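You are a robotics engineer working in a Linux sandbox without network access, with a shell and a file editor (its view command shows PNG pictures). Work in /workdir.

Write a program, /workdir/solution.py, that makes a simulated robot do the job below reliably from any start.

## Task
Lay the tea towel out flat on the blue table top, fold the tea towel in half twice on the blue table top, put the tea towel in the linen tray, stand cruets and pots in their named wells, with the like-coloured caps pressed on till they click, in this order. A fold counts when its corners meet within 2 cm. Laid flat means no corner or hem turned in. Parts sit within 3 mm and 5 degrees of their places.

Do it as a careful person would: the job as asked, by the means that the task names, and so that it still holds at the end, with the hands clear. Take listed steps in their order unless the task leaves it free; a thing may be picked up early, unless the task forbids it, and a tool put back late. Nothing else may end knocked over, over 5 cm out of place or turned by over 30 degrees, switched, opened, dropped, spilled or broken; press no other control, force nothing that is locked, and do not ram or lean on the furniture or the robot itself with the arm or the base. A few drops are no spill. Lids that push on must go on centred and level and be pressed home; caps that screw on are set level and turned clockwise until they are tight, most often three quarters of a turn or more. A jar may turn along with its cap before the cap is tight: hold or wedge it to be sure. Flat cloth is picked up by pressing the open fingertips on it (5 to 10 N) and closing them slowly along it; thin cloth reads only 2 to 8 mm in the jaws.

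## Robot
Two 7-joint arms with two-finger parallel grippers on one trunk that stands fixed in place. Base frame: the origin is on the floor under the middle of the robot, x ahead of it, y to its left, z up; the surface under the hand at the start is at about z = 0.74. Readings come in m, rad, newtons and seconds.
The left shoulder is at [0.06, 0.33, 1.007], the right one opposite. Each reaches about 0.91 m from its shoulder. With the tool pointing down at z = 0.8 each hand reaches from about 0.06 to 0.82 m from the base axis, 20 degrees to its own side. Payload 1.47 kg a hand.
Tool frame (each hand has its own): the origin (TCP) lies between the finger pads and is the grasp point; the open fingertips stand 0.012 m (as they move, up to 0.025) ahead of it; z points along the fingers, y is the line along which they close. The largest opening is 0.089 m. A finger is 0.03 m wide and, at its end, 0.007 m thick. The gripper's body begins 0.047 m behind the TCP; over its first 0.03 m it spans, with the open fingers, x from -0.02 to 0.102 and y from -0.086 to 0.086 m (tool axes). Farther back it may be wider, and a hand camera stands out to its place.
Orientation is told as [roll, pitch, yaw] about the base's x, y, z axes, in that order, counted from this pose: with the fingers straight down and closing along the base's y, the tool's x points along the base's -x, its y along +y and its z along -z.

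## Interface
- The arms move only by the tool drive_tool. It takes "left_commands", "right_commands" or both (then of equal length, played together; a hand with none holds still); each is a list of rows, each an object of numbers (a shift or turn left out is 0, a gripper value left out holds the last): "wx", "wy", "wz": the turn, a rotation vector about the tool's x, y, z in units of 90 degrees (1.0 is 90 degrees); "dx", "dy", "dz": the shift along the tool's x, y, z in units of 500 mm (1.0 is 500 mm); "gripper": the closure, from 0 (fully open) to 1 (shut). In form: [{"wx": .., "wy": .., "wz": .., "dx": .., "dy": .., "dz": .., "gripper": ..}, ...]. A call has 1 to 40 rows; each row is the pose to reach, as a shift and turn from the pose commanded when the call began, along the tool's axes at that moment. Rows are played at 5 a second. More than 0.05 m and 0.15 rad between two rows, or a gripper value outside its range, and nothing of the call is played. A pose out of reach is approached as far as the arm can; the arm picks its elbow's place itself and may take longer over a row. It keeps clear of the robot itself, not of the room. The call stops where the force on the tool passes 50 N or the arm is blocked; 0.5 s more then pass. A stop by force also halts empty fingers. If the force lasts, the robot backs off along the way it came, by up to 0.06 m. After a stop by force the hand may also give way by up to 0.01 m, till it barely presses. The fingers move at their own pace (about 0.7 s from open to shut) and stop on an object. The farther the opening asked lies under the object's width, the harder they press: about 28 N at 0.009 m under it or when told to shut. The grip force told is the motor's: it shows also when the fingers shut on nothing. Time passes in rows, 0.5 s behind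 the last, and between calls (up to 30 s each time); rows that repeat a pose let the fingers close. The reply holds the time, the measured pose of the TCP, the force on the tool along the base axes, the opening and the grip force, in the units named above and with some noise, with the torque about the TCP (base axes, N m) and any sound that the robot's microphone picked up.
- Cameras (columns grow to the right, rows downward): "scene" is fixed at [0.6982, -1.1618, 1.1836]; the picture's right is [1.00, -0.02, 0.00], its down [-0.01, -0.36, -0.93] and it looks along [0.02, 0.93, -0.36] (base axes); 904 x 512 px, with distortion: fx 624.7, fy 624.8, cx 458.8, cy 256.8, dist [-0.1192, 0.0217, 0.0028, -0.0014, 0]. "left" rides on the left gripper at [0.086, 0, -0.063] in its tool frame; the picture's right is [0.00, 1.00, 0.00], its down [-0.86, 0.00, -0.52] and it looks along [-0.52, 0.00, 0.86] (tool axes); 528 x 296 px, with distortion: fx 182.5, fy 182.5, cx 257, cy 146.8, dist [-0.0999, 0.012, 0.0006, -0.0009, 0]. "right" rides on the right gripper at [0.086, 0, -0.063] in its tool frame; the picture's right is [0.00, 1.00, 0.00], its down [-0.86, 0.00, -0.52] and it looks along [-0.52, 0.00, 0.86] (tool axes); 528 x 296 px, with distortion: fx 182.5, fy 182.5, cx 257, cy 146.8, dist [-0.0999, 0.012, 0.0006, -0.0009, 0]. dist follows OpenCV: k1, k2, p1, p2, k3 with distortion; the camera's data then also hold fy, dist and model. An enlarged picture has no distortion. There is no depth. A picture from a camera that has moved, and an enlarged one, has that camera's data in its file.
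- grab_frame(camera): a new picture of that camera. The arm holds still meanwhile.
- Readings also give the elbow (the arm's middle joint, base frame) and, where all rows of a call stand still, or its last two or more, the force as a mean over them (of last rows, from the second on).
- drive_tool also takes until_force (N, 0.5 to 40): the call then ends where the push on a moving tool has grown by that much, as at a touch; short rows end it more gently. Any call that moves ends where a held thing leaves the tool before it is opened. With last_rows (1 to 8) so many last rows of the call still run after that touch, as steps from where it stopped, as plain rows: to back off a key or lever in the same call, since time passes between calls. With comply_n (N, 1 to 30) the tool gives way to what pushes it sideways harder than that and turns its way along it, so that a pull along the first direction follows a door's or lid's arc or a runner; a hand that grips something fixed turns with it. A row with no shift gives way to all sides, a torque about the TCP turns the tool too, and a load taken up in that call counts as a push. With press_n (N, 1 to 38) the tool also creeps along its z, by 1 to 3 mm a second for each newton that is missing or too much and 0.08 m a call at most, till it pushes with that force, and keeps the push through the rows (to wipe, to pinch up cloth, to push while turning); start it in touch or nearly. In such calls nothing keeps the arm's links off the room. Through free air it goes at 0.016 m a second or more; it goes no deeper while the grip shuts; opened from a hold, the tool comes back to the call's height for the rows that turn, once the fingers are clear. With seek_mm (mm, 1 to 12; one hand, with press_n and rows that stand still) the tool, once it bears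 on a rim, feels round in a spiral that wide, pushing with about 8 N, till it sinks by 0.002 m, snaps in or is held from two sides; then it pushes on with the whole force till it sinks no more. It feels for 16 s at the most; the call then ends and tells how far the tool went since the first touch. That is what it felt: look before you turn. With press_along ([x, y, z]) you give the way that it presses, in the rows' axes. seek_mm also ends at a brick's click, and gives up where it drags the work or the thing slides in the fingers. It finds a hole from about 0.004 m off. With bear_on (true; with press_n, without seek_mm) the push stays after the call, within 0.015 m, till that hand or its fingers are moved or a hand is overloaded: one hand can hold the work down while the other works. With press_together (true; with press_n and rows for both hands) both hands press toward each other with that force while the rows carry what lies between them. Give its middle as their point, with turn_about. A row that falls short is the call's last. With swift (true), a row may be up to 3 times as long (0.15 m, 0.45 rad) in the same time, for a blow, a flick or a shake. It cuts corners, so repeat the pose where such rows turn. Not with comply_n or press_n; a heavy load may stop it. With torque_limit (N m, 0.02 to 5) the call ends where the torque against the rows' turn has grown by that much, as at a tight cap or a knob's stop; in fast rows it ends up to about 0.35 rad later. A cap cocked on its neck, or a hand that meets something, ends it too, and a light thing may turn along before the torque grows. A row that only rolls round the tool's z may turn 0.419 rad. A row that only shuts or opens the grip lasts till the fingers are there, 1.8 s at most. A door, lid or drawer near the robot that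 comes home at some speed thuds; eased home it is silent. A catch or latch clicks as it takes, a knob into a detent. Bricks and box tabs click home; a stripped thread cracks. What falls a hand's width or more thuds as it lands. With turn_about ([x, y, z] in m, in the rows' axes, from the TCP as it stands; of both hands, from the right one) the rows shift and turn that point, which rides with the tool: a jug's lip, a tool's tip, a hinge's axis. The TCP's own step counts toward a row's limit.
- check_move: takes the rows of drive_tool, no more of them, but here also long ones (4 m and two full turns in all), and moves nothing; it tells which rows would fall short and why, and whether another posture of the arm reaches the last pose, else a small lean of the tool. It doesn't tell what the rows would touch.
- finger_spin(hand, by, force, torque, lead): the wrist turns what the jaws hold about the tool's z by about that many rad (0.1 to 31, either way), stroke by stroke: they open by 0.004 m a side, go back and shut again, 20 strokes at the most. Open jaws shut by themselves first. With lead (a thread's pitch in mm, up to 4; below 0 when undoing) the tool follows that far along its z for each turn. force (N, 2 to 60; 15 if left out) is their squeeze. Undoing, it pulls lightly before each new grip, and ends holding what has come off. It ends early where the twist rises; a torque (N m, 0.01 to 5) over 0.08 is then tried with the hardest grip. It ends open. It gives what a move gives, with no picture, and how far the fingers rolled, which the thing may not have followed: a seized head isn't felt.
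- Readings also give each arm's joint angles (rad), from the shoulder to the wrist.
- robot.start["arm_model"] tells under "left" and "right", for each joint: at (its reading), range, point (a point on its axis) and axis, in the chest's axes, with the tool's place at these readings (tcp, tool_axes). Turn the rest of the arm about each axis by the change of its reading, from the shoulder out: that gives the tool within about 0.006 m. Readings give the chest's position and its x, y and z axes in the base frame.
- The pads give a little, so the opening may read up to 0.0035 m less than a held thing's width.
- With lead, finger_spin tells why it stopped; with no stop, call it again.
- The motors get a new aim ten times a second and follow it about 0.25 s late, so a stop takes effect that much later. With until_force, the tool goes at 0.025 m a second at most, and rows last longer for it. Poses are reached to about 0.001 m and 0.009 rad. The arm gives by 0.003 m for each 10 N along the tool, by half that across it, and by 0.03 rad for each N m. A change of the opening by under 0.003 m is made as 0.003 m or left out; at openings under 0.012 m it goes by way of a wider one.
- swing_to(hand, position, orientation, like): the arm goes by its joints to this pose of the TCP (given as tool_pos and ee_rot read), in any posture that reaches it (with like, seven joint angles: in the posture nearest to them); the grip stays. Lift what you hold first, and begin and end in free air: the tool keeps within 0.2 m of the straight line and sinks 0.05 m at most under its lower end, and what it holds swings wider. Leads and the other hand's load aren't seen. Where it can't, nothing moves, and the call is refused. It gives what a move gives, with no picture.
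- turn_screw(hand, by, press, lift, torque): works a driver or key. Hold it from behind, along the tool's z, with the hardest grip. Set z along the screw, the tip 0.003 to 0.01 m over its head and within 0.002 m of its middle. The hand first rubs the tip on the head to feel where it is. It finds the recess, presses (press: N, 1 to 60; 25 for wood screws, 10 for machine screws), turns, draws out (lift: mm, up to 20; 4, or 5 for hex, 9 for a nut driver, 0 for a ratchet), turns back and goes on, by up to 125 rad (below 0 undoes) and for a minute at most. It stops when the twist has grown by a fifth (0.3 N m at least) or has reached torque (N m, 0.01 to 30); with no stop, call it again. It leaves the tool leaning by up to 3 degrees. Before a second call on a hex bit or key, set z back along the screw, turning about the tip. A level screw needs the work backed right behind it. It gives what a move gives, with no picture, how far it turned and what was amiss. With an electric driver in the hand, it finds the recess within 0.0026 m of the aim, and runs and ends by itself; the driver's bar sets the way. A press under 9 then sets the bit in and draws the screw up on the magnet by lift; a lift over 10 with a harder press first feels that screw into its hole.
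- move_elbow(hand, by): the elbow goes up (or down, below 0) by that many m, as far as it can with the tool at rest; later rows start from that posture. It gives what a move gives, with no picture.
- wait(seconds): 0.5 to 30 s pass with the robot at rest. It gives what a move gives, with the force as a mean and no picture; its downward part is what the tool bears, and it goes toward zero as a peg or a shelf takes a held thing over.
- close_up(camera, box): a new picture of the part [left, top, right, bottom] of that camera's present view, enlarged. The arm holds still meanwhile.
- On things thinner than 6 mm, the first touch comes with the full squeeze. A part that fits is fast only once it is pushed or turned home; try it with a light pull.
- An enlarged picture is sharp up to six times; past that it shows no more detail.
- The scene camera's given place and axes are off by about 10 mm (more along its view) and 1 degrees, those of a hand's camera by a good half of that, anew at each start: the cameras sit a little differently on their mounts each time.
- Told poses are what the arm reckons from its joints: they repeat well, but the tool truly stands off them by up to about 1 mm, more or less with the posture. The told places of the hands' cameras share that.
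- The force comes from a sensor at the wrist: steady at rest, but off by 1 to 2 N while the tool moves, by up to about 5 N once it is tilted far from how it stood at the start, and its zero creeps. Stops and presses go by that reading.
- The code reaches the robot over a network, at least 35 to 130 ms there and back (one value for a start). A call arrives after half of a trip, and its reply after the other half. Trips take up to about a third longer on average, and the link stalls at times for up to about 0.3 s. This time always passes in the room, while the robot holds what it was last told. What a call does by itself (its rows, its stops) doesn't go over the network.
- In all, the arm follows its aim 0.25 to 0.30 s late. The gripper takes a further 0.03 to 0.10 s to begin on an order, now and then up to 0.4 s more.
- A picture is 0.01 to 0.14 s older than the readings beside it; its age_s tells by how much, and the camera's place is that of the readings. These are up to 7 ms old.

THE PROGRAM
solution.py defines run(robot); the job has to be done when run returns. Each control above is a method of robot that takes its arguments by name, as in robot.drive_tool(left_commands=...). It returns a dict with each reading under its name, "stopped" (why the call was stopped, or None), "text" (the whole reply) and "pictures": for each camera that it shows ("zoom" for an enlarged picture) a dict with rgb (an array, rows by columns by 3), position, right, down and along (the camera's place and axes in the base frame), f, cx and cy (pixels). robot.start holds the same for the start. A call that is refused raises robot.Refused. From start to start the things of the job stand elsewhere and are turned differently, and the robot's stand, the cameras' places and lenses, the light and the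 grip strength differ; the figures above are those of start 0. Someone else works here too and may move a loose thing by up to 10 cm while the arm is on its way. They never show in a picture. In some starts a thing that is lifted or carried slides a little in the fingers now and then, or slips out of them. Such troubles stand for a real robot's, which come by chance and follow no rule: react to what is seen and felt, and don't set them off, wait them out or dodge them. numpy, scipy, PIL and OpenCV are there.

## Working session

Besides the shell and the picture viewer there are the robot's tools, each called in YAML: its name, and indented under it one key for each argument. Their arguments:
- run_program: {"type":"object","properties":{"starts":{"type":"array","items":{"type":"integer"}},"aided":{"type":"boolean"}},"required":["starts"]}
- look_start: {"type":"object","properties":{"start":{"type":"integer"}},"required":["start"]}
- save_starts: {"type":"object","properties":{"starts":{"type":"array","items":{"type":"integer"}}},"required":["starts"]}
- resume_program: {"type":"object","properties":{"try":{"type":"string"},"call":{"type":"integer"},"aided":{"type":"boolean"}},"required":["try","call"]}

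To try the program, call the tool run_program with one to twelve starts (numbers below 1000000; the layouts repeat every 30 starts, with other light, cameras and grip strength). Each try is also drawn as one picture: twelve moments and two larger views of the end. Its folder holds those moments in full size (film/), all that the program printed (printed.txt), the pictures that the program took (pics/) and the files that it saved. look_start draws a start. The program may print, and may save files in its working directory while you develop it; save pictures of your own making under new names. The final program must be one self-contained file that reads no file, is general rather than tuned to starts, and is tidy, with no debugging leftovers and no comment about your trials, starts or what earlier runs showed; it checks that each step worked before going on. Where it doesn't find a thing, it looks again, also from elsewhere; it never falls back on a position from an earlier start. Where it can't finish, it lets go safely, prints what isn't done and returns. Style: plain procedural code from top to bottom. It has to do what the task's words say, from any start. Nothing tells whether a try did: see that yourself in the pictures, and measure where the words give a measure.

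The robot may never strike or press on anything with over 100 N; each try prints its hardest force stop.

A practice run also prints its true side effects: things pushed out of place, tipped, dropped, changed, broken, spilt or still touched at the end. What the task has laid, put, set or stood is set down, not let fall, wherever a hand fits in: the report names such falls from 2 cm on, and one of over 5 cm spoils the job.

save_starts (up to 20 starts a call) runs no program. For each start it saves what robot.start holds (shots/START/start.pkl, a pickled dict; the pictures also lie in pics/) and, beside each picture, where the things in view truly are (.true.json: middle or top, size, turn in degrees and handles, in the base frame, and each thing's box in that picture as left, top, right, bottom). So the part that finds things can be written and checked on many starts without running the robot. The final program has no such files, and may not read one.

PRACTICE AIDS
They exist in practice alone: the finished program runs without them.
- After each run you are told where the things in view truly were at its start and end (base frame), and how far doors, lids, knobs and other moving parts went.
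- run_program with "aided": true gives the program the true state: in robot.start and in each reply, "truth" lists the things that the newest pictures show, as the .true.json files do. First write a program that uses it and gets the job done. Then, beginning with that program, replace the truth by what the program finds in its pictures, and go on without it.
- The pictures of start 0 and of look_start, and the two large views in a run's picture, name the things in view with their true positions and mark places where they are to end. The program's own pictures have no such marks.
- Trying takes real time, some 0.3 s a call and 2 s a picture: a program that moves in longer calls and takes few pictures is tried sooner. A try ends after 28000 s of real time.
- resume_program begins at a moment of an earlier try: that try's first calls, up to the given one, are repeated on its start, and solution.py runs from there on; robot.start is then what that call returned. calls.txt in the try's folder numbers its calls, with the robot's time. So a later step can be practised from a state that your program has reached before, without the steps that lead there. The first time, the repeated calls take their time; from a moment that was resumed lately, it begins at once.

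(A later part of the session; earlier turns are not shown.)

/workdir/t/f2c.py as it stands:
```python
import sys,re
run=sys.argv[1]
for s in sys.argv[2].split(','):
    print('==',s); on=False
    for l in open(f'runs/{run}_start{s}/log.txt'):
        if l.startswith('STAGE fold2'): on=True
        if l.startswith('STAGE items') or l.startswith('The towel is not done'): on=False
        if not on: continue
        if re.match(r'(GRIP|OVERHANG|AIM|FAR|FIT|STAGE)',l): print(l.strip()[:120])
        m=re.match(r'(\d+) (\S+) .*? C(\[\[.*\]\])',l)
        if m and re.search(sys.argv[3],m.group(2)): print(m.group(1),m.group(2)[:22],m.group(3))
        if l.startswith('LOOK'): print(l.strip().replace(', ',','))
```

run_program:
  starts: [70,71,72,73,76,79,80,81,82,83,84,85]
  aided: true

```text
start 70: the program ran to its end; ended at 978 s after 472 calls; force stops 0; side effects: none; picture: runs/068_start70/film.png
truly, at the start (base frame, m): tea towel middle [0.663, 0.05, 0.76], its own corners [[0.777, 0.065, 0.741], [0.7, 0.105, 0.741], [0.562, -0.065, 0.749], [0.634, 0.111, 0.748]], 20% lying open; blue table top top [0.73, 0.05, 0.74], turned 90.0 degrees; linen tray top [0.612, 0.305, 0.745], turned -162.0 degrees; wooden cruet stand middle [0.822, -0.363, 0.752], turned -133.0 degrees; oil cruet middle [0.437, -0.225, 0.791], turned -32.0 degrees; vinegar cruet middle [0.591, -0.312, 0.791], turned -79.0 degrees; salt pot middle [0.486, -0.421, 0.77], turned 101.0 degrees; pepper pot middle [0.397, -0.394, 0.77], turned -129.0 degrees; green cruet cap middle [0.491, -0.36, 0.75], turned 139.0 degrees; purple cruet cap middle [0.553, -0.076, 0.75], turned -76.0 degrees; linen tray middle [0.612, 0.305, 0.765], turned -162.0 degrees
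truly, at the end (base frame, m): tea towel middle [0.603, 0.317, 0.749], its own corners [[0.704, 0.411, 0.755], [0.702, 0.421, 0.749], [0.703, 0.413, 0.746], [0.683, 0.41, 0.757]], 27% lying open; blue table top top [0.73, 0.05, 0.74], turned 90.0 degrees; linen tray top [0.612, 0.305, 0.745], turned -162.0 degrees; wooden cruet stand middle [0.823, -0.364, 0.752], turned -133.0 degrees; oil cruet middle [0.875, -0.368, 0.798], turned -49.0 degrees; vinegar cruet middle [0.829, -0.415, 0.798], turned -63.0 degrees; salt pot middle [0.823, -0.319, 0.777], turned 116.0 degrees; pepper pot middle [0.778, -0.367, 0.777], turned -115.0 degrees; green cruet cap middle [0.875, -0.368, 0.847], turned 137.0 degrees; purple cruet cap middle [0.829, -0.415, 0.847], turned -135.0 degrees; red thumb nut middle [0.52, -0.59, 0.748], turned 90.0 degrees; linen tray middle [0.612, 0.305, 0.765], turned -162.0 degrees; silver trough middle [0.5, -0.653, 0.748], turned -90.0 degrees; silver trough middle [0.5, -0.719, 0.748], turned -90.0 degrees; red thumb nut middle [0.61, -0.59, 0.748], turned 90.0 degrees

start 71: the program ran to its end; ended at 776 s after 397 calls; force stops 0; side effects: none; picture: runs/068_start71/film.png
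truly, at the start (base frame, m): tea towel middle [0.597, 0.001, 0.76], its own corners [[0.73, 0.019, 0.743], [0.642, 0.05, 0.741], [0.492, -0.109, 0.745], [0.503, -0.094, 0.749]], 20% lying open; blue table top top [0.73, 0.0, 0.74], turned 90.0 degrees; linen tray top [0.675, 0.37, 0.745], turned 174.0 degrees; wooden cruet stand middle [0.666, -0.408, 0.752], turned 14.0 degrees; oil cruet middle [0.477, -0.34, 0.791], turned 115.0 degrees; vinegar cruet middle [0.563, -0.281, 0.791], turned 100.0 degrees; salt pot middle [0.523, -0.416, 0.77], turned 80.0 degrees; pepper pot middle [0.733, -0.216, 0.77], turned -59.0 degrees; green cruet cap middle [0.624, -0.247, 0.75], turned 154.0 degrees; purple cruet cap middle [0.448, -0.432, 0.75], turned 9.0 degrees; linen tray middle [0.675, 0.37, 0.765], turned 174.0 degrees; red thumb nut middle [0.52, -0.64, 0.748], turned 90.0 degrees
truly, at the end (base frame, m): tea towel middle [0.67, 0.381, 0.749], its own corners [[0.794, 0.437, 0.747], [0.79, 0.433, 0.752], [0.793, 0.443, 0.751], [0.795, 0.433, 0.749]], 27% lying open; blue table top top [0.73, 0.0, 0.74], turned 90.0 degrees; linen tray top [0.675, 0.37, 0.745], turned 174.0 degrees; wooden cruet stand middle [0.666, -0.413, 0.752], turned 14.0 degrees; oil cruet middle [0.624, -0.381, 0.798], turned 115.0 degrees; vinegar cruet middle [0.688, -0.366, 0.798], turned 99.0 degrees; salt pot middle [0.642, -0.451, 0.777], turned 97.0 degrees; pepper pot middle [0.706, -0.434, 0.777], turned -90.0 degrees; green cruet cap middle [0.624, -0.381, 0.847], turned 136.0 degrees; purple cruet cap middle [0.688, -0.366, 0.847], turned 17.0 degrees; red thumb nut middle [0.52, -0.64, 0.748], turned 90.0 degrees; silver trough middle [0.5, -0.703, 0.748], turned -90.0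 degrees

start 72: the program ran to its end; ended at 903 s after 466 calls; force stops 0; side effects: none; picture: runs/068_start72/film.png
truly, at the start (base frame, m): tea towel middle [0.556, -0.059, 0.759], its own corners [[0.676, -0.079, 0.741], [0.598, -0.031, 0.741], [0.411, -0.124, 0.741], [0.451, -0.113, 0.741]], 19% lying open; blue table top top [0.68, -0.05, 0.74], turned 90.0 degrees; linen tray top [0.624, 0.226, 0.745], turned -155.0 degrees; wooden cruet stand middle [0.82, -0.466, 0.752], turned -88.0 degrees; oil cruet middle [0.548, -0.543, 0.791], turned 26.0 degrees; vinegar cruet middle [0.568, -0.239, 0.791], turned 173.0 degrees; salt pot middle [0.417, -0.557, 0.77], turned -13.0 degrees; pepper pot middle [0.376, -0.345, 0.77], turned -36.0 degrees; green cruet cap middle [0.637, -0.319, 0.75], turned 86.0 degrees; purple cruet cap middle [0.435, -0.345, 0.75], turned 64.0 degrees; linen tray middle [0.624, 0.226, 0.765], turned -155.0 degrees; red thumb nut middle [0.47, -0.69, 0.748], turned 90.0 degrees; red thumb nut middle [0.56, -0.69, 0.748], turned 90.0 degrees
truly, at the end (base frame, m): tea towel middle [0.617, 0.232, 0.749], its own corners [[0.693, 0.347, 0.746], [0.708, 0.327, 0.752], [0.692, 0.349, 0.752], [0.702, 0.338, 0.748]], 26% lying open; blue table top top [0.68, -0.05, 0.74], turned 90.0 degrees; linen tray top [0.624, 0.226, 0.745], turned -155.0 degrees; wooden cruet stand middle [0.82, -0.466, 0.752], turned -88.0 degrees; oil cruet middle [0.858, -0.432, 0.798], turned 11.0 degrees; vinegar cruet middle [0.86, -0.498, 0.798], turned 143.0 degrees; salt pot middle [0.789, -0.434, 0.777], turned 17.0 degrees; pepper pot middle [0.79, -0.5, 0.777], turned -31.0 degrees; green cruet cap middle [0.858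, -0.432, 0.847], turned 54.0 degrees; purple cruet cap middle [0.86, -0.498, 0.847], turned 51.0 degrees; red thumb nut middle [0.47, -0.69, 0.748], turned 90.0 degrees; linen tray middle [0.624, 0.226, 0.765], turned -155.0 degrees; silver trough middle [0.45, -0.753, 0.748], turned -90.0 degrees; red thumb nut middle [0.56, -0.69, 0.748], turned 90.0 degrees

start 73: the program ran to its end; ended at 1081 s after 543 calls; force stops 0; side effects: none; picture: runs/068_start73/film.png
truly, at the start (base frame, m): tea towel middle [0.635, 0.026, 0.761], its own corners [[0.75, 0.005, 0.742], [0.688, 0.066, 0.741], [0.501, -0.044, 0.741], [0.584, 0.036, 0.759]], 19% lying open; blue table top top [0.73, 0.0, 0.74], turned 90.0 degrees; linen tray top [0.596, 0.387, 0.745], turned 179.0 degrees; wooden cruet stand middle [0.724, -0.312, 0.752], turned -105.0 degrees; oil cruet middle [0.588, -0.358, 0.791], turned 4.0 degrees; vinegar cruet middle [0.674, -0.149, 0.791], turned 178.0 degrees; salt pot middle [0.528, -0.361, 0.77], turned -103.0 degrees; pepper pot middle [0.445, -0.184, 0.77], turned 138.0 degrees; green cruet cap middle [0.587, -0.493, 0.75], turned 47.0 degrees; purple cruet cap middle [0.432, -0.495, 0.75], turned 85.0 degrees; silver trough middle [0.5, -0.703, 0.748], turned -90.0 degrees; red thumb nut middle [0.52, -0.64, 0.748], turned 90.0 degrees; silver trough middle [0.5, -0.769, 0.748], turned -90.0 degrees; silver trough middle [0.5, -0.835, 0.748], turned -90.0 degrees; linen tray middle [0.596, 0.387, 0.765], turned 179.0 degrees; red thumb nut middle [0.61, -0.64, 0.748], turned 90.0 degrees
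truly, at the end (base frame, m): tea towel middle [0.59, 0.398, 0.748], its own corners [[0.713, 0.461, 0.748], [0.71, 0.463, 0.749], [0.709, 0.452, 0.754], [0.713, 0.462, 0.746]], 26% lying open; blue table top top [0.73, 0.0, 0.74], turned 90.0 degrees; linen tray top [0.596, 0.387, 0.745], turned 179.0 degrees; wooden cruet stand middle [0.725, -0.312, 0.752], turned -105.0 degrees; oil cruet middle [0.772, -0.291, 0.798], turned 3.0 degrees; vinegar cruet middle [0.754, -0.354, 0.798], turned -168.0 degrees; salt pot middle [0.705, -0.272, 0.777], turned -103.0 degrees; pepper pot middle [0.688, -0.335, 0.777], turned 154.0 degrees; green cruet cap middle [0.772, -0.291, 0.847], turned 62.0 degrees; purple cruet cap middle [0.754, -0.354, 0.847], turned 113.0 degrees; linen tray middle [0.596, 0.387, 0.765], turned 179.0 degrees; red thumb nut middle [0.52, -0.64, 0.748], turned 90.0 degrees; silver trough middle [0.5, -0.703, 0.748], turned -90.0 degrees

start 76: the program ran to its end; ended at 766 s after 381 calls; force stops 0; side effects: none; picture: runs/068_start76/film.png
truly, at the start (base frame, m): tea towel middle [0.57, 0.013, 0.76], its own corners [[0.689, 0.004, 0.741], [0.622, 0.057, 0.741], [0.445, -0.065, 0.744], [0.46, -0.066, 0.742]], 21% lying open; blue table top top [0.68, 0.0, 0.74], turned 90.0 degrees; linen tray top [0.656, 0.33, 0.745], turned -159.0 degrees; wooden cruet stand middle [0.816, -0.368, 0.752], turned -149.0 degrees; oil cruet middle [0.592, -0.351, 0.791], turned 107.0 degrees; vinegar cruet middle [0.418, -0.508, 0.791], turned -172.0 degrees; salt pot middle [0.486, -0.464, 0.77], turned 125.0 degrees; pepper pot middle [0.499, -0.293, 0.77], turned -108.0 degrees; green cruet cap middle [0.602, -0.123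, 0.75], turned -125.0 degrees; purple cruet cap middle [0.478, -0.161, 0.75], turned -100.0 degrees
truly, at the end (base frame, m): tea towel middle [0.653, 0.338, 0.749], its own corners [[0.745, 0.433, 0.754], [0.746, 0.443, 0.746], [0.744, 0.444, 0.747], [0.747, 0.432, 0.751]], 27% lying open; blue table top top [0.68, 0.0, 0.74], turned 90.0 degrees; linen tray top [0.656, 0.33, 0.745], turned -159.0 degrees; wooden cruet stand middle [0.817, -0.368, 0.752], turned -149.0 degrees; oil cruet middle [0.866, -0.385, 0.798], turned 105.0 degrees; vinegar cruet middle [0.808, -0.419, 0.798], turned -142.0 degrees; salt pot middle [0.83, -0.325, 0.777], turned 126.0 degrees; pepper pot middle [0.774, -0.359, 0.777], turned -108.0 degrees; green cruet cap middle [0.866, -0.385, 0.847], turned -97.0 degrees; purple cruet cap middle [0.808, -0.419, 0.847], turned -114.0 degrees; red thumb nut middle [0.47, -0.64, 0.748], turned 90.0 degrees; silver trough middle [0.45, -0.703, 0.748], turned -90.0 degrees; red thumb nut middle [0.56, -0.64, 0.748], turned 90.0 degrees; linen tray middle [0.656, 0.33, 0.765], turned -159.0 degrees

start 79: the program ran to its end; ended at 774 s after 412 calls; force stops 0; side effects: none; picture: runs/068_start79/film.png
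truly, at the start (base frame, m): tea towel middle [0.576, -0.07, 0.759], its own corners [[0.671, -0.034, 0.741], [0.591, 0.004, 0.741], [0.494, -0.194, 0.765], [0.504, -0.034, 0.761]], 21% lying open; blue table top top [0.63, -0.05, 0.74], turned 90.0 degrees; linen tray top [0.529, 0.239, 0.745], turned 158.0 degrees; wooden cruet stand middle [0.692, -0.4, 0.752], turned -34.0 degrees; oil cruet middle [0.335, -0.34, 0.791], turned -148.0 degrees; vinegar cruet middle [0.535, -0.387, 0.791], turned 46.0 degrees; salt pot middle [0.433, -0.184, 0.77], turned -46.0 degrees; pepper pot middle [0.451, -0.397, 0.77], turned -7.0 degrees; green cruet cap middle [0.393, -0.523, 0.75], turned -48.0 degrees; purple cruet cap middle [0.545, -0.264, 0.75], turned -84.0 degrees; linen tray middle [0.529, 0.239, 0.765], turned 158.0 degrees
truly, at the end (base frame, m): tea towel middle [0.537, 0.255, 0.749], its own corners [[0.673, 0.271, 0.748], [0.671, 0.275, 0.748], [0.667, 0.27, 0.757], [0.673, 0.271, 0.746]], 26% lying open; blue table top top [0.63, -0.05, 0.74], turned 90.0 degrees; linen tray top [0.532, 0.241, 0.745], turned 159.0 degrees; wooden cruet stand middle [0.691, -0.399, 0.752], turned -34.0 degrees; oil cruet middle [0.685, -0.347, 0.798], turned -148.0 degrees; vinegar cruet middle [0.74, -0.384, 0.798], turned 46.0 degrees; salt pot middle [0.646, -0.404, 0.777], turned -75.0 degrees; pepper pot middle [0.701, -0.442, 0.777], turned -6.0 degrees; green cruet cap middle [0.685, -0.347, 0.847], turned -16.0 degrees; purple cruet cap middle [0.74, -0.384, 0.847], turned -51.0 degrees; linen tray middle [0.532, 0.241, 0.765], turned 159.0 degrees; red thumb nut middle [0.42, -0.69, 0.748], turned 90.0 degrees; red thumb nut middle [0.51, -0.69, 0.748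], turned 90.0 degrees; silver trough middle [0.4, -0.753, 0.748], turned -90.0 degrees

start 80: the program ran to its end; ended at 808 s after 419 calls; force stops 0; side effects: none; picture: runs/068_start80/film.png
truly, at the start (base frame, m): tea towel middle [0.481, -0.008, 0.76], its own corners [[0.604, -0.033, 0.741], [0.529, 0.022, 0.741], [0.341, -0.067, 0.768], [0.437, 0.007, 0.774]], 20% lying open; blue table top top [0.58, 0.05, 0.74], turned 90.0 degrees; linen tray top [0.544, 0.336, 0.745], turned 165.0 degrees; wooden cruet stand middle [0.664, -0.324, 0.752], turned -177.0 degrees; oil cruet middle [0.476, -0.439, 0.791], turned -9.0 degrees; vinegar cruet middle [0.396, -0.304, 0.791], turned 22.0 degrees; salt pot middle [0.378, -0.374, 0.77], turned 32.0 degrees; pepper pot middle [0.426, -0.191, 0.77], turned 157.0 degrees; green cruet cap middle [0.271, -0.314, 0.75], turned -163.0 degrees; purple cruet cap middle [0.419, -0.124, 0.75], turned 74.0 degrees; linen tray middle [0.544, 0.336, 0.765], turned 165.0 degrees
truly, at the end (base frame, m): tea towel middle [0.557, 0.009, 0.762], its own corners [[0.656, -0.027, 0.741], [0.464, 0.062, 0.741], [0.465, 0.006, 0.744], [0.579, -0.034, 0.744]], 19% lying open; blue table top top [0.58, 0.05, 0.74], turned 90.0 degrees; wooden cruet stand middle [0.664, -0.324, 0.752], turned -177.0 degrees; oil cruet middle [0.476, -0.439, 0.791], turned -9.0 degrees; vinegar cruet middle [0.512, -0.349, 0.791], turned 8.0 degrees; salt pot middle [0.378, -0.374, 0.77], turned 32.0 degrees; pepper pot middle [0.432, -0.279, 0.77], turned 158.0 degrees; green cruet cap middle [0.271, -0.314, 0.75], turned -163.0 degrees; purple cruet cap middle [0.35, -0.249, 0.75], turned 59.0 degrees; red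 thumb nut middle [0.37, -0.59, 0.748], turned 90.0 degrees; red thumb nut middle [0.46, -0.59, 0.748], turned 90.0 degrees; linen tray middle [0.544, 0.336, 0.765], turned 165.0 degrees; silver trough middle [0.35, -0.653, 0.748], turned -90.0 degrees; silver trough middle [0.35, -0.719, 0.748], turned -90.0 degrees; silver trough middle [0.53, -0.653, 0.748], turned -90.0 degrees

start 81: the program ran to its end; ended at 987 s after 480 calls; force stops 0; side effects: none; picture: runs/068_start81/film.png
truly, at the start (base frame, m): tea towel middle [0.455, 0.072, 0.759], its own corners [[0.586, 0.038, 0.743], [0.511, 0.107, 0.741], [0.305, 0.014, 0.744], [0.415, 0.072, 0.763]], 21% lying open; blue table top top [0.63, 0.1, 0.74], turned 90.0 degrees; linen tray top [0.6, 0.485, 0.745], turned -179.0 degrees; wooden cruet stand middle [0.702, -0.251, 0.752], turned -154.0 degrees; oil cruet middle [0.546, -0.331, 0.791], turned -75.0 degrees; vinegar cruet middle [0.489, -0.047, 0.791], turned -66.0 degrees; salt pot middle [0.426, -0.166, 0.77], turned -129.0 degrees; pepper pot middle [0.395, -0.406, 0.77], turned 90.0 degrees; green cruet cap middle [0.41, -0.078, 0.75], turned 101.0 degrees; purple cruet cap middle [0.418, -0.288, 0.75], turned 23.0 degrees; red thumb nut middle [0.42, -0.54, 0.748], turned 90.0 degrees; red thumb nut middle [0.51, -0.54, 0.748], turned 90.0 degrees; linen tray middle [0.6, 0.485, 0.765], turned -179.0 degrees
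truly, at the end (base frame, m): tea towel middle [0.593, 0.5, 0.748], its own corners [[0.71, 0.554, 0.766], [0.714, 0.567, 0.746], [0.714, 0.568, 0.748], [0.706, 0.567, 0.763]], 26% lying open; blue table top top [0.63, 0.1, 0.74], turned 90.0 degrees; linen tray top [0.6, 0.485, 0.745], turned -179.0 degrees; wooden cruet stand middle [0.7, -0.253, 0.752], turned -155.0 degrees; oil cruet middle [0.747, -0.275, 0.798], turned -76.0 degrees; vinegar cruet middle [0.687, -0.304, 0.798], turned -98.0 degrees; salt pot middle [0.717, -0.212, 0.777], turned -144.0 degrees; pepper pot middle [0.658, -0.24, 0.777], turned 119.0 degrees; green cruet cap middle [0.747, -0.275, 0.847], turned 55.0 degrees; purple cruet cap middle [0.687, -0.304, 0.847], turned 15.0 degrees; red thumb nut middle [0.42, -0.54, 0.748], turned 90.0 degrees; silver trough middle [0.4, -0.603, 0.748], turned -90.0 degrees; red thumb nut middle [0.51, -0.54, 0.748], turned 90.0 degrees; silver trough middle [0.4, -0.669, 0.748], turned -90.0 degrees; silver trough middle [0.4, -0.735, 0.748], turned -90.0 degrees; silver trough middle [0.58, -0.603, 0.748], turned -90.0 degrees

start 82: the program ran to its end; ended at 1265 s after 622 calls; force stops 0; side effects: none; picture: runs/068_start82/film.png
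truly, at the start (base frame, m): tea towel middle [0.563, 0.129, 0.761], its own corners [[0.696, 0.099, 0.741], [0.614, 0.171, 0.741], [0.474, 0.062, 0.745], [0.511, 0.127, 0.761]], 20% lying open; blue table top top [0.68, 0.1, 0.74], turned 90.0 degrees; linen tray top [0.659, 0.414, 0.745], turned 164.0 degrees; wooden cruet stand middle [0.708, -0.262, 0.752], turned -57.0 degrees; oil cruet middle [0.495, -0.323, 0.791], turned 3.0 degrees; vinegar cruet middle [0.404, -0.207, 0.791], turned 127.0 degrees; salt pot middle [0.633, -0.089, 0.77], turned -23.0 degrees; pepper pot middle [0.479, -0.076, 0.77], turned -29.0 degrees; green cruet cap middle [0.509, -0.403, 0.75], turned -27.0 degrees; purple cruet cap middle [0.432, -0.396, 0.75], turned -70.0 degrees; linen tray middle [0.659, 0.414, 0.765], turned 164.0 degrees; red thumb nut middle [0.47, -0.54, 0.748], turned 90.0 degrees
truly, at the end (base frame, m): tea towel middle [0.661, 0.429, 0.749], its own corners [[0.791, 0.47, 0.747], [0.797, 0.46, 0.748], [0.792, 0.447, 0.752], [0.79, 0.469, 0.746]], 27% lying open; blue table top top [0.68, 0.1, 0.74], turned 90.0 degrees; linen tray top [0.659, 0.414, 0.745], turned 164.0 degrees; wooden cruet stand middle [0.709, -0.262, 0.752], turned -57.0 degrees; oil cruet middle [0.725, -0.213, 0.798], turned -13.0 degrees; vinegar cruet middle [0.76, -0.269, 0.798], turned 106.0 degrees; salt pot middle [0.665, -0.25, 0.777], turned -72.0 degrees; pepper pot middle [0.702, -0.305, 0.777], turned -57.0 degrees; green cruet cap middle [0.725, -0.213, 0.847], turned 2.0 degrees; purple cruet cap middle [0.76, -0.269, 0.847], turned -56.0 degrees; red thumb nut middle [0.47, -0.54, 0.748], turned 90.0 degrees; silver trough middle [0.45, -0.603, 0.748], turned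 -90.0 degrees; silver trough middle [0.45, -0.669, 0.748], turned -90.0 degrees; red thumb nut middle [0.56, -0.54, 0.748], turned 90.0 degrees; silver trough middle [0.45, -0.735, 0.748], turned -90.0 degrees

start 83: the program ran to its end; ended at 818 s after 427 calls; force stops 0; side effects: none; picture: runs/068_start83/film.png
truly, at the start (base frame, m): tea towel middle [0.519, 0.037, 0.757], its own corners [[0.651, 0.076, 0.741], [0.547, 0.075, 0.741], [0.436, -0.086, 0.744], [0.467, -0.079, 0.741]], 23% lying open; blue table top top [0.68, 0.05, 0.74], turned 90.0 degrees; linen tray top [0.667, 0.317, 0.745], turned 163.0 degrees; wooden cruet stand middle [0.776, -0.298, 0.752], turned -91.0 degrees; oil cruet middle [0.66, -0.171, 0.791], turned 121.0 degrees; vinegar cruet middle [0.392, -0.151, 0.791], turned -75.0 degrees; salt pot middle [0.437, -0.319, 0.77], turned 45.0 degrees; pepper pot middle [0.539, -0.151, 0.77], turned 167.0 degrees; green cruet cap middle [0.493, -0.213, 0.75], turned 54.0 degrees; purple cruet cap middle [0.63, -0.419, 0.75], turned -62.0 degrees; silver trough middle [0.45, -0.653, 0.748], turned -90.0 degrees; red thumb nut middle [0.47, -0.59, 0.748], turned 90.0 degrees; silver trough middle [0.45, -0.719, 0.748], turned -90.0 degrees; silver trough middle [0.45, -0.785, 0.748], turned -90.0 degrees; linen tray middle [0.667, 0.317, 0.765], turned 163.0 degrees; red thumb nut middle [0.56, -0.59, 0.748], turned 90.0 degrees
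truly, at the end (base frame, m): tea towel middle [0.666, 0.331, 0.749], its own corners [[0.801, 0.356, 0.746], [0.795, 0.352, 0.752], [0.801, 0.364, 0.749], [0.802, 0.353, 0.749]], 27% lying open; blue table top top [0.68, 0.05, 0.74], turned 90.0 degrees; linen tray top [0.667, 0.317, 0.745], turned 163.0 degrees; wooden cruet stand middle [0.776, -0.297, 0.752], turned -91.0 degrees; oil cruet middle [0.816, -0.265, 0.798], turned 105.0 degrees; vinegar cruet middle [0.815, -0.33, 0.798], turned -59.0 degrees; salt pot middle [0.747, -0.263, 0.777], turned 44.0 degrees; pepper pot middle [0.745, -0.329, 0.777], turned 151.0 degrees; green cruet cap middle [0.816, -0.265, 0.847], turned 43.0 degrees; purple cruet cap middle [0.815, -0.33, 0.847], turned -46.0 degrees; red thumb nut middle [0.47, -0.59, 0.748], turned 90.0 degrees; silver trough middle [0.45, -0.653, 0.748], turned -90.0 degrees; red thumb nut middle [0.56, -0.59, 0.748], turned 90.0 degrees; silver trough middle [0.45, -0.719, 0.748], turned -90.0 degrees; linen tray middle [0.667, 0.317, 0.765], turned 163.0 degrees

start 84: the program ran to its end; ended at 627 s after 319 calls; force stops 0; side effects: none; picture: runs/068_start84/film.png
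truly, at the start (base frame, m): tea towel middle [0.613, -0.078, 0.758], its own corners [[0.738, -0.064, 0.741], [0.654, -0.026, 0.741], [0.498, -0.196, 0.745], [0.556, -0.089, 0.764]], 24% lying open; blue table top top [0.73, -0.05, 0.74], turned 90.0 degrees; linen tray top [0.678, 0.289, 0.745], turned 168.0 degrees; wooden cruet stand middle [0.796, -0.338, 0.752], turned 105.0 degrees; oil cruet middle [0.561, -0.253, 0.791], turned -154.0 degrees; vinegar cruet middle [0.521, -0.37, 0.791], turned 42.0 degrees; salt pot middle [0.613, -0.373, 0.77], turned -172.0 degrees; pepper pot middle [0.616, -0.506, 0.77], turned 160.0 degrees; green cruet cap middle [0.429, -0.4, 0.75], turned -22.0 degrees; purple cruet cap middle [0.505, -0.542, 0.75], turned 135.0 degrees; silver trough middle [0.5, -0.753, 0.748], turned -90.0 degrees; red thumb nut middle [0.52, -0.69, 0.748], turned 90.0 degrees; silver trough middle [0.5, -0.819, 0.748], turned -90.0 degrees; silver trough middle [0.5, -0.885, 0.748], turned -90.0 degrees; red thumb nut middle [0.61, -0.69, 0.748], turned 90.0 degrees
truly, at the end (base frame, m): tea towel middle [0.676, 0.302, 0.749], its own corners [[0.808, 0.343, 0.746], [0.802, 0.333, 0.751], [0.808, 0.341, 0.749], [0.808, 0.341, 0.748]], 26% lying open; blue table top top [0.73, -0.05, 0.74], turned 90.0 degrees; linen tray top [0.678, 0.289, 0.745], turned 168.0 degrees; wooden cruet stand middle [0.796, -0.338, 0.752], turned 105.0 degrees; oil cruet middle [0.765, -0.379, 0.798], turned -154.0 degrees; vinegar cruet middle [0.748, -0.316, 0.798], turned 12.0 degrees; salt pot middle [0.834, -0.362, 0.777], turned -171.0 degrees; pepper pot middle [0.817, -0.299, 0.777], turned -170.0 degrees; green cruet cap middle [0.765, -0.379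, 0.847], turned -13.0 degrees; purple cruet cap middle [0.748, -0.316, 0.847], turned 166.0 degrees; red thumb nut middle [0.52, -0.69, 0.748], turned 90.0 degrees; linen tray middle [0.678, 0.289, 0.765], turned 168.0 degrees

start 85: the program ran to its end; ended at 832 s after 411 calls; force stops 0; side effects: none; picture: runs/068_start85/film.png
truly, at the start (base frame, m): tea towel middle [0.505, -0.035, 0.76], its own corners [[0.629, -0.033, 0.741], [0.555, 0.022, 0.741], [0.374, -0.125, 0.754], [0.417, -0.101, 0.741]], 22% lying open; blue table top top [0.63, 0.0, 0.74], turned 90.0 degrees; linen tray top [0.581, 0.363, 0.745], turned -172.0 degrees; wooden cruet stand middle [0.789, -0.238, 0.752], turned -64.0 degrees; oil cruet middle [0.507, -0.404, 0.791], turned 84.0 degrees; vinegar cruet middle [0.371, -0.24, 0.791], turned -102.0 degrees; salt pot middle [0.514, -0.333, 0.77], turned -21.0 degrees; pepper pot middle [0.327, -0.307, 0.77], turned -56.0 degrees; green cruet cap middle [0.46, -0.258, 0.75], turned -65.0 degrees; purple cruet cap middle [0.305, -0.452, 0.75], turned -31.0 degrees; red thumb nut middle [0.42, -0.64, 0.748], turned 90.0 degrees; red thumb nut middle [0.51, -0.64, 0.748], turned 90.0 degrees
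truly, at the end (base frame, m): tea towel middle [0.561, 0.02, 0.742], its own corners [[0.805, -0.112, 0.741], [0.781, 0.195, 0.741], [0.313, 0.153, 0.741], [0.358, -0.133, 0.755]], 98% lying open; blue table top top [0.63, 0.0, 0.74], turned 90.0 degrees; wooden cruet stand middle [0.789, -0.238, 0.752], turned -64.0 degrees; oil cruet middle [0.507, -0.404, 0.791], turned 84.0 degrees; vinegar cruet middle [0.418, -0.357, 0.791], turned -117.0 degrees; salt pot middle [0.514, -0.333, 0.77], turned -21.0 degrees; pepper pot middle [0.327, -0.307, 0.77], turned -56.0 degrees; green cruet cap middle [0.46, -0.258, 0.75], turned -65.0 degrees; purple cruet cap middle [0.305, -0.452, 0.75], turned -31.0 degrees; red thumb nut middle [0.42, -0.64, 0.748], turned 90.0 degrees; linen tray middle [0.581, 0.363, 0.765], turned -172.0 degrees; red thumb nut middle [0.51, -0.64, 0.748], turned 90.0 degrees; silver trough middle [0.4, -0.703, 0.748], turned -90.0 degrees
```

```bash
cd /workdir; for d in runs/068_start*; do echo "== $d $(grep -oE ' t[0-9]+/[0-9]+' $d/log.txt | tail -1)"; grep -E '^(STAGE|The towel is not|FIT|MATCH|Stopped|Not done|The job|SPLIT|FORCED)' $d/log.txt | cut -c1-140 | awk '/^STAGE/{printf "%s ", $2; next} /^FIT/{next} /^MATCH/{printf "%s ", $0; next} {print}' | sed 's/MATCH //g; s/, /,/g'; done
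```

```text
== runs/068_start70  t978/2925
flatten [[462,-5],[466,-10]] max 564 fold1 [[-27,23],[5,24]] max 341 The towel is not done: the corners of the first fold do not meet.
flatten [[-463,1],[-472,-4]] max 565 fold1 [[-17,-9],[-2,-8]] max 326 fold2 [[10,-16],[7,-1]] max 325 [[-6,-24],[7,-2]] max 25 tray [[-23,6],[-2,-8]] max 24 [[21,1],[-1,8]] max 22 items The job is done.
[[21,1],[-1,8]] max 22 == runs/068_start71  t776/2246
flatten [[468,-6],[460,-8]] max 562 fold1 [[2,-1],[2,2]] max 319 fold2 [[1,2],[-2,2]] max 319 [[0,2],[-7,3]] max 8 tray [[2,-1],[2,7]] max 8 [[-1,4],[-3,-10]] max 10 items The job is done.
[[-1,4],[-3,-10]] max 10 == runs/068_start72  t903/2562
flatten [[461,-6],[467,-14]] max 560 fold1 [[4,-10],[-9,-10]] max 326 fold2 [[10,3],[11,-7]] max 327 [[10,4],[-19,-7]] max 20 tray [[3,-11],[-7,21]] max 22 [[-9,9],[16,-22]] max 27 items The job is done.
[[-9,9],[16,-22]] max 27 == runs/068_start73  t1081/4036
flatten [[-456,5],[-474,-1]] max 565 fold1 [[-35,-18],[1,-17]] max 332 The towel is not done: the corners of the first fold do not meet.
flatten [[-476,-5],[-444,-6]] max 560 fold1 [[-2,1],[7,-7]] max 316 fold2 [[-3,-2],[7,8]] max 317 [[-1,-2],[6,2]] max 6 tray [[-2,2],[2,-7]] max 7 [[0,-1],[1,11]] max 11 items The job is done.
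[[0,-1],[1,11]] max 11 == runs/068_start76  t766/2027
flatten [[463,14],[471,17]] max 568 fold1 [[3,13],[-2,7]] max 325 fold2 [[-11,2],[-7,-2]] max 324 [[3,1],[-7,-2]] max 12 tray [[1,-2],[-1,7]] max 12 [[-2,1],[2,-1]] max 12 items The job is done.
[[-2,1],[2,-1]] max 12 == runs/068_start79  t774/2303
flatten [[-471,-3],[-447,4]] max 556 fold1 [[-1,-2],[1,0]] max 317 fold2 [[1,0],[0,1]] max 316 [[1,-1],[3,1]] max 9 tray [[-1,-1],[1,-4]] max 9 [[0,0],[4,5]] max 6 items The job is done.
[[0,0],[4,5]] max 6 == runs/068_start80  t808/3189
flatten [[468,2],[464,-3]] max 564 fold1 [[2,-2],[1,1]] max 318 fold2 [[2,2],[-1,1]] max 317 [[2,2],[-9,0]] max 9 tray [[2,-2],[1,9]] max 9 SPLIT
SPLIT
The towel is not done: swing_to was refused (it found no way there; nothing moved).
flatten The towel is not done: the towel does not hang free.
flatten The towel is not done: the towel's opposite corners were not found.
Stopped: late.
Not done: tea towel,oil cruet,vinegar cruet,salt pot,pepper pot,green cap,purple cap.
[[77,7],[-1,56]] max 212 == runs/068_start81  t987/3159
flatten [[461,-3],[464,-3]] max 560 fold1 [[-30,20],[6,24]] max 335 The towel is not done: the corners of the first fold do not meet.
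flatten [[460,-14],[468,-12]] max 561 fold1 [[-3,5],[1,1]] max 318 fold2 [[-6,-4],[-1,1]] max 318 [[-8,-5],[-1,1]] max 9 tray [[-5,9],[1,1]] max 10 [[4,-13],[0,-1]] max 15 items The job is done.
[[4,-13],[0,-1]] max 15 == runs/068_start82  t1265/4203
flatten [[-470,16],[-461,26]] max 564 fold1 [[-3,-1],[-4,0]] max 317 fold2 [[0,-2],[0,-4]] max 315 SPLIT
[[0,-3],[15,9]] max 25 tray [[-2,-1],[8,-16]] max 24 The towel is not done: the towel is not wholly in the tray.
flatten [[-469,27],[-462,37]] max 567 fold1 [[0,1],[-2,0]] max 316 fold2 [[0,0],[0,-2]] max 315 [[1,0],[14,3]] max 19 tray [[0,-1],[3,-14]] max 19 [[1,1],[5,13]] max 23 items The job is done.
[[1,1],[5,13]] max 23 == runs/068_start83  t818/2487
flatten [[467,-1],[463,-7]] max 564 fold1 [[4,-2],[4,-1]] max 319 fold2 [[1,3],[1,5]] max 318 [[1,3],[-10,2]] max 11 tray [[3,-2],[2,10]] max 11 [[-1,3],[-6,-12]] max 13 items The job is done.
[[-1,3],[-6,-12]] max 13 == runs/068_start84  t627/1648
flatten [[476,-4],[459,-7]] max 566 fold1 [[1,1],[8,2]] max 319 fold2 [[0,1],[-3,7]] max 319 [[-1,1],[-6,7]] max 9 tray [[1,0],[6,6]] max 8 [[0,2],[-6,-8]] max 12 items The job is done.
[[0,2],[-6,-8]] max 12 == runs/068_start85  t832/3233
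flatten The towel is not done: stopped in row 28 (right hand): the held thing left the tool; the commanded pose is now the measured one.
flatten [[463,13],[469,8]] max 561 The towel is not done: a corner of the towel is turned in.
flatten [[-432,62],[-470,30]] max 561 The towel is not done: the towel does not lie flat.
flatten [[447,-10],[470,9]] max 559 The towel is not done: a corner of the towel is turned in.
Stopped: late.
Not done: tea towel,oil cruet,vinegar cruet,salt pot,pepper pot,green cap,purple cap.
[[447,-10],[470,9]] max 559 
```

```bash
cd /workdir; python3 t/f2c.py 068 70,72,81,82 'lead|set_gap<fold_by_hem|^fold_by_hem|rise<fold|rise<drag|set_gap<scoop|open_ahead' | grep -v -E '^(OVERHANG|FAR|AIM|LOOK)' | cut -c1-130
```

```text
== 70
STAGE fold2
268 rise<drag [[9,-70,1],[323,-49,3],[315,-48,1],[-2,-54,1]]
278 rise<drag [[-27,-69,1],[288,-56,3],[281,-55,1],[-37,-53,-1]]
289 set_gap<scoop [[-27,-65,22],[283,-60,3],[276,-58,1],[-28,-48,30]]
GRIP [0.0028, 0.0028]
291 lead<fold_by_hem [[113,-64,136],[282,-60,3],[275,-58,1],[107,-46,144]]
294 lead<fold_by_hem [[264,-57,29],[281,-61,2],[273,-59,1],[253,-41,35]]
296 set_gap<fold_by_hem [[266,-58,28],[281,-61,2],[273,-59,1],[261,-41,36]]
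298 fold_by_hem<put_towel_ [[275,-60,10],[280,-61,3],[273,-59,1],[281,-36,11]]
300 rise<fold_by_hem [[275,-60,10],[280,-61,3],[273,-59,1],[281,-36,11]]
FIT [161. 242.] [161. 163. 253. 250.] [5. 2. 3. 1.] [-4. 12.]
STAGE tray
308 rise<drag [[-1,-10,11],[-2,-15,3],[0,-8,1],[22,-15,13]]
321 rise<drag [[-38,-10,11],[-38,-16,3],[-36,-8,1],[-15,-16,13]]
330 set_gap<scoop [[-20,-9,38],[-23,-14,35],[-26,-7,29],[-11,-15,24]]
GRIP [0.0036]
337 open_ahead<put_in_tray [[297,471,15],[295,481,9],[296,473,6],[276,470,17]]
338 rise<open_ahead [[297,471,15],[295,481,9],[296,473,6],[276,470,17]]
FIT [163. 242.] [165. 162. 248. 250.] [2. 3. 2. 0.] [-4.  8.]
== 72
STAGE fold2
238 rise<drag [[327,-13,1],[12,-37,1],[1,-30,2],[316,-17,3]]
248 rise<drag [[290,-22,1],[-26,-36,1],[-37,-29,1],[280,-25,3]]
259 set_gap<scoop [[288,-22,1],[-25,-33,15],[-36,-23,25],[278,-26,3]]
GRIP [0.0027, 0.0027]
261 lead<fold_by_hem [[288,-22,1],[106,-31,131],[108,-23,147],[278,-26,3]]
264 lead<fold_by_hem [[288,-22,1],[265,-27,22],[266,-19,39],[278,-26,3]]
266 set_gap<fold_by_hem [[288,-22,1],[268,-27,21],[275,-18,37],[278,-27,3]]
268 fold_by_hem<put_towel_ [[288,-23,1],[273,-28,7],[292,-21,5],[278,-27,3]]
270 rise<fold_by_hem [[288,-23,1],[273,-28,7],[292,-21,6],[278,-27,3]]
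FIT [162. 239.] [162. 164. 242. 248.] [1. 1. 7. 3.] [-6.  6.]
STAGE tray
278 rise<drag [[-2,49,1],[-7,66,7],[-1,45,6],[-6,60,3]]
291 rise<drag [[-33,49,1],[-39,66,7],[-32,45,6],[-36,60,3]]
300 set_gap<scoop [[-29,51,22],[-23,68,40],[-20,47,31],[-27,62,29]]
GRIP [0.0051]
307 open_ahead<put_in_tray [[334,517,6],[349,497,12],[333,519,12],[343,508,8]]
308 rise<open_ahead [[334,517,6],[349,497,12],[333,519,12],[343,508,8]]
FIT [163. 242.] [162. 168. 244. 247.] [0. 1. 5. 2.] [-5.  6.]
== 81
STAGE fold2
288 rise<drag [[-2,-196,1],[312,-187,1],[313,-188,8],[3,-192,3]]
298 rise<drag [[-41,-195,1],[276,-194,1],[277,-195,8],[-35,-191,3]]
309 set_gap<scoop [[-32,-190,28],[276,-194,1],[277,-195,8],[-30,-191,27]]
GRIP [0.0023, 0.0026]
311 lead<fold_by_hem [[98,-187,143],[276,-194,1],[277,-195,8],[100,-189,142]]
314 lead<fold_by_hem [[240,-181,33],[278,-195,1],[279,-196,3],[245,-187,32]]
316 set_gap<fold_by_hem [[248,-184,39],[278,-195,1],[279,-196,5],[250,-185,35]]
318 fold_by_hem<put_towel_ [[270,-196,20],[278,-194,1],[279,-195,3],[278,-191,17]]
320 rise<fold_by_hem [[270,-196,20],[278,-194,1],[279,-195,3],[278,-191,17]]
FIT [160. 240.] [159. 165. 243. 245.] [2. 1. 3. 2.] [-2.  4.]
STAGE tray
328 rise<drag [[-3,-144,21],[-3,-153,1],[-4,-154,2],[2,-153,18]]
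341 rise<drag [[-39,-144,21],[-38,-153,0],[-39,-154,2],[-34,-153,18]]
350 set_gap<scoop [[-13,-141,40],[-34,-150,19],[-29,-153,27],[-18,-153,31]]
GRIP [0.004]
357 open_ahead<put_in_tray [[399,474,26],[403,487,6],[403,488,8],[395,487,23]]
358 rise<open_ahead [[399,474,26],[403,487,6],[403,488,8],[395,487,23]]
FIT [160. 239.] [162. 165. 243. 243.] [2. 1. 3. 1.] [-3.  4.]
== 82
STAGE fold2
245 rise<drag [[323,-143,2],[9,-163,6],[9,-159,3],[323,-141,1]]
255 rise<drag [[289,-151,2],[-26,-161,6],[-26,-157,2],[289,-149,1]]
266 set_gap<scoop [[289,-151,2],[-16,-159,31],[-17,-155,26],[289,-149,1]]
GRIP [0.0025, 0.0025]
268 lead<fold_by_hem [[290,-151,2],[120,-158,143],[114,-153,139],[289,-149,1]]
271 lead<fold_by_hem [[293,-150,2],[271,-152,33],[261,-152,28],[292,-148,1]]
273 set_gap<fold_by_hem [[292,-150,2],[278,-152,33],[271,-150,28],[292,-148,1]]
275 fold_by_hem<put_towel_ [[292,-151,2],[291,-158,1],[276,-167,4],[292,-148,1]]
277 rise<fold_by_hem [[292,-151,2],[291,-158,1],[276,-167,4],[292,-148,1]]
FIT [160. 246.] [162. 162. 252. 246.] [3. 1. 4. 5.] [-4.  7.]
STAGE tray
286 rise<drag [[14,-119,2],[7,-117,1],[-2,-102,4],[16,-119,1]]
299 rise<drag [[-20,-120,2],[-27,-118,1],[-35,-102,4],[-18,-119,1]]
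308 set_gap<scoop [[-21,-120,2],[-26,-115,20],[-20,-101,37],[-18,-119,1]]
GRIP [0.0028]
315 open_ahead<put_in_tray [[194,439,6],[436,426,6],[438,401,11],[168,411,6]]
316 rise<open_ahead [[194,439,6],[436,426,6],[438,401,11],[168,411,6]]
STAGE fold2
438 rise<drag [[320,-142,4],[8,-160,7],[8,-158,5],[321,-142,2]]
448 rise<drag [[290,-149,4],[-25,-159,7],[-25,-157,5],[290,-149,2]]
459 set_gap<scoop [[290,-149,4],[-17,-157,30],[-17,-155,25],[290,-149,2]]
GRIP [0.0028, 0.0025]
461 lead<fold_by_hem [[290,-149,4],[121,-154,144],[119,-153,138],[290,-149,2]]
464 lead<fold_by_hem [[296,-147,2],[270,-151,33],[267,-151,28],[295,-147,1]]
466 set_gap<fold_by_hem [[295,-147,3],[275,-151,35],[272,-150,31],[294,-147,1]]
468 fold_by_hem<put_towel_ [[296,-147,2],[294,-154,4],[280,-157,7],[295,-147,1]]
470 rise<fold_by_hem [[296,-147,2],[294,-154,4],[280,-157,7],[295,-147,1]]
FIT [159. 243.] [161. 161. 248. 248.] [3. 1. 1. 1.] [-3.  5.]
STAGE tray
478 rise<drag [[10,-121,2],[3,-118,3],[1,-104,8],[10,-119,1]]
491 rise<drag [[-26,-120,2],[-32,-117,3],[-35,-103,8],[-26,-119,1]]
500 set_gap<scoop [[-21,-120,21],[-26,-116,33],[-10,-101,44],[-22,-119,18]]
GRIP [0.0053]
507 open_ahead<put_in_tray [[435,430,7],[441,420,8],[436,407,12],[434,429,6]]
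508 rise<open_ahead [[435,430,7],[441,420,8],[436,407,12],[434,429,6]]
FIT [159. 244.] [163. 161. 250. 245.] [2. 0. 3. 1.] [-3.  6.]
```

```bash
cd /workdir; grep -n -B12 -A45 -m1 "^SPLIT" runs/068_start80/log.txt | cut -c1-230
```

```text
241-240 fly<look_down_on t480/1386 R[352,-55,962] F[0,-1,0] g88.7/0 C[[-88,-44,1],[-87,-36,7],[-88,-45,8],[-90,-42,1]] o0.26
242-LOOK [[-88, -44], [-87, -36], [-88, -45], [-90, -42]] 0.26
243-FRONT 92 0.23074999999999785
244-OVERHANG [np.float64(9.7)] {'left': np.float64(0.24150168895721436)} {'left': np.float32(-0.011170334)} 0.23074999999999785
245-MATCH [[2, -2], [1, 9]] max 9
246-242 swing<rest t481/1390 R[369,-521,1120] F[-1,-1,0] g88.7/0 C[[-88,-44,1],[-87,-36,7],[-88,-45,8],[-90,-42,1]] o0.26
247-243 swing<scoop t483/1393 L[269,-18,915] F[0,0,0] g0.0/23 C[[-88,-44,1],[-87,-36,7],[-88,-45,8],[-90,-42,1]] o0.26
248-244 scoop<put_in_tray t486/1398 L[247,-18,745] F[-1,0,-1] g88.0/0 C[[-88,-44,1],[-87,-36,7],[-88,-45,8],[-90,-42,1]] o0.26
249-245 scoop<put_in_tray t491/1438 L[234,-18,782] F[0,0,-1] g5.2/6 C[[-78,-42,28],[-73,-36,36],[-73,-44,36],[-80,-39,32]] o0.25
250-246 set_gap<scoop t492/1444 L[234,-18,782] F[0,0,-1] g5.2/6 C[[-78,-42,28],[-73,-36,36],[-73,-44,36],[-80,-39,32]] o0.25
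251-GRIP [0.0052]
252-248 put_in_tray<put_towel_away t495/1477 L[340,-22,1055] F[0,0,-1] g4.9/6 E[175,370,1279] J[-43,26,109,108,-25,82,-19] C[[22,-45,302],[34,-40,308],[37,-48,306],[24,-44,307]] o0.05
253:SPLIT
254-SPLIT
255-The towel is not done: swing_to was refused (it found no way there; nothing moved).
256-250 set_gap<put_down t496/1489 R[370,-520,1120] F[0,0,0] g88.7/0 C[[22,-45,302],[34,-40,308],[37,-47,306],[24,-43,307]] o0.05
257-251 put_down<regain_towel t501/1534 L[640,-30,805] F[0,0,0] g5.2/6 C[[327,-54,53],[340,-47,56],[342,-54,58],[327,-52,57]] o0.15
258-252 set_gap<let_go t502/1543 L[640,-30,805] F[0,0,0] g50.0/0 C[[352,-53,11],[378,-51,1],[378,-60,1],[378,-49,5]] o0.18
259-253 rise<let_go t504/1550 L[639,-30,900] F[0,0,0] g50.0/0 C[[354,-55,7],[378,-52,1],[378,-60,1],[380,-49,7]] o0.19
260-254 rise<swing t505/1551 L[637,-28,964] F[0,0,-1] g50.0/0 C[[354,-55,7],[378,-52,1],[378,-60,1],[380,-49,7]] o0.19
261-255 swing<rest t507/1554 L[420,301,1120] F[0,0,0] g50.0/0 C[[354,-55,7],[378,-52,1],[378,-60,1],[380,-49,7]] o0.19
262-256 fly<see_towel t511/1558 R[458,-65,1103] F[0,0,0] g88.7/0 C[[354,-55,7],[378,-52,1],[378,-60,1],[380,-49,7]] o0.19
263-STAGE flatten
264-258 swing<rest t513/1561 R[371,-519,1120] F[0,0,0] g88.7/0 C[[354,-55,7],[378,-52,1],[378,-60,1],[380,-49,7]] o0.19
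265-259 fly<see_towel t516/1564 L[556,17,994] F[0,0,-1] g50.0/0 C[[354,-55,7],[378,-52,1],[378,-60,1],[380,-49,7]] o0.19
266-CORNER [0.541 0.056] 134 114 2.7 5.6 2.94
267-CORNER [0.535 0.052] 136 117 3.6 4.2 3.31
268-CORNER [ 0.512 -0.08 ] -142 94 6.9 1.1 1.54
269-CORNER [0.617 0.071] 91 160 2.9 1.3 7.1
270-261 fly<pinch t521/1569 L[570,38,815] F[0,0,0] g50.0/0 C[[354,-55,7],[378,-52,1],[378,-60,1],[380,-49,7]] o0.19
271-262 pinch<pinch_corners t522/1577 L[571,37,770] F[0,0,2] g50.0/0 C[[354,-54,7],[378,-51,1],[378,-60,1],[380,-49,7]] o0.19
272-263 pinch<pinch_corners t527/1641 L[573,38,774] F[1,0,6] g6.8/18 C[[351,-48,9],[375,-44,1],[376,-52,1],[377,-42,7]] o0.17
273-TORQUE [([0.03, -0.07, 0.01], array([2.2, 0.2, 5.6]))]
274-264 squeeze<pinch t529/1658 L[572,38,775] F[1,0,3] g6.8/17 C[[350,-48,9],[375,-44,1],[375,-52,1],[376,-42,7]] o0.17
275-265 set_gap<pinch t530/1668 L[572,38,775] F[1,0,3] g6.8/18 C[[350,-48,9],[375,-44,1],[375,-52,1],[376,-42,7]] o0.17
276-266 take_lowest_corner<take_opposite_corners t536/1773 L[504,102,1529] F[-1,1,-3] g4.9/28 R[449,-281,1176] F[0,0,0] g88.7/0 C[[280,34,725],[235,74,626],[244,29,651],[263,34,665]] o0.10
277-267 look<find_lowest_corner t539/1798 R[641,-52,1181] F[0,0,-1] g88.7/0 C[[280,34,725],[235,75,626],[244,29,651],[263,34,665]] o0.10
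278-269 look<find_lowest_corner t541/1818 R[457,-83,1180] F[0,0,0] g88.7/0 C[[280,34,725],[234,75,625],[243,29,650],[262,34,665]] o0.10
279-271 find_lowest_corner<take_lowest_corner t544/1854 L[515,93,1265] F[0,0,-1] g4.9/28 C[[270,59,400],[214,106,327],[240,64,341],[247,61,353]] o0.10
280-272 look<find_lowest_corner t545/1862 R[448,-79,1076] F[0,0,0] g88.7/0 C[[269,59,400],[215,106,327],[239,64,341],[245,61,353]] o0.10
281-274 look<find_lowest_corner t547/1871 R[548,-90,1076] F[0,0,0] g88.7/0 C[[270,59,400],[215,106,327],[240,64,341],[246,61,353]] o0.10
282-276 look<find_lowest_corner t549/1880 R[644,-51,1077] F[0,0,0] g88.7/0 C[[270,59,400],[215,106,327],[240,64,341],[246,61,353]] o0.10
283-The towel is not done: the towel does not hang free.
284-279 set_gap<put_down t550/1890 R[644,-51,1077] F[0,0,0] g88.7/0 C[[269,59,400],[214,106,327],[239,64,341],[245,61,353]] o0.10
285-280 swing<rest t553/1911 R[370,-520,1120] F[0,0,0] g88.7/0 C[[269,59,400],[215,106,327],[239,64,341],[245,61,353]] o0.10
286-281 put_down<regain_towel t557/1939 L[640,-29,805] F[0,0,0] g4.9/28 C[[344,-60,5],[260,5,1],[300,-38,1],[331,-38,1]] o0.13
287-282 set_gap<let_go t558/1945 L[640,-29,805] F[0,0,0] g50.0/0 C[[344,-60,6],[260,5,1],[301,-39,1],[331,-38,1]] o0.13
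288-283 rise<let_go t560/1950 L[639,-29,899] F[0,0,-1] g50.0/0 C[[344,-60,6],[261,6,1],[301,-39,1],[331,-38,1]] o0.13
289-284 rise<swing t561/1952 L[638,-27,966] F[0,0,0] g50.0/0 C[[344,-60,6],[261,6,1],[301,-39,1],[331,-38,1]] o0.13
290-285 swing<rest t564/1956 L[420,301,1119] F[0,0,-1] g50.0/0 C[[344,-60,6],[261,6,1],[301,-39,1],[331,-38,1]] o0.13
291-286 fly<see_towel t568/1960 R[458,-64,1102] F[0,0,0] g88.7/0 C[[344,-60,6],[261,6,1],[301,-39,1],[331,-38,1]] o0.13
292-STAGE flatten
293-288 fly<see_towel t570/1964 R[563,-86,994] F[0,0,0] g88.7/0 C[[344,-60,6],[261,6,1],[301,-39,1],[331,-38,1]] o0.13
294-CORNER [ 0.543 -0.134] -145 81 5.9 4.9 1.32
295-CORNER [ 0.543 -0.134] -145 81 5.9 4.9 1.32
296-CORNER [ 0.542 -0.128] -145 81 6.0 5.1 1.39
297-CORNER [ 0.572 -0.143] -129 91 17.1 10.0 3.79
298-290 fly<pinch t575/1971 R[576,-122,815] F[0,0,0] g50.0/0 C[[344,-60,6],[261,6,1],[301,-39,1],[331,-38,1]] o0.13
```

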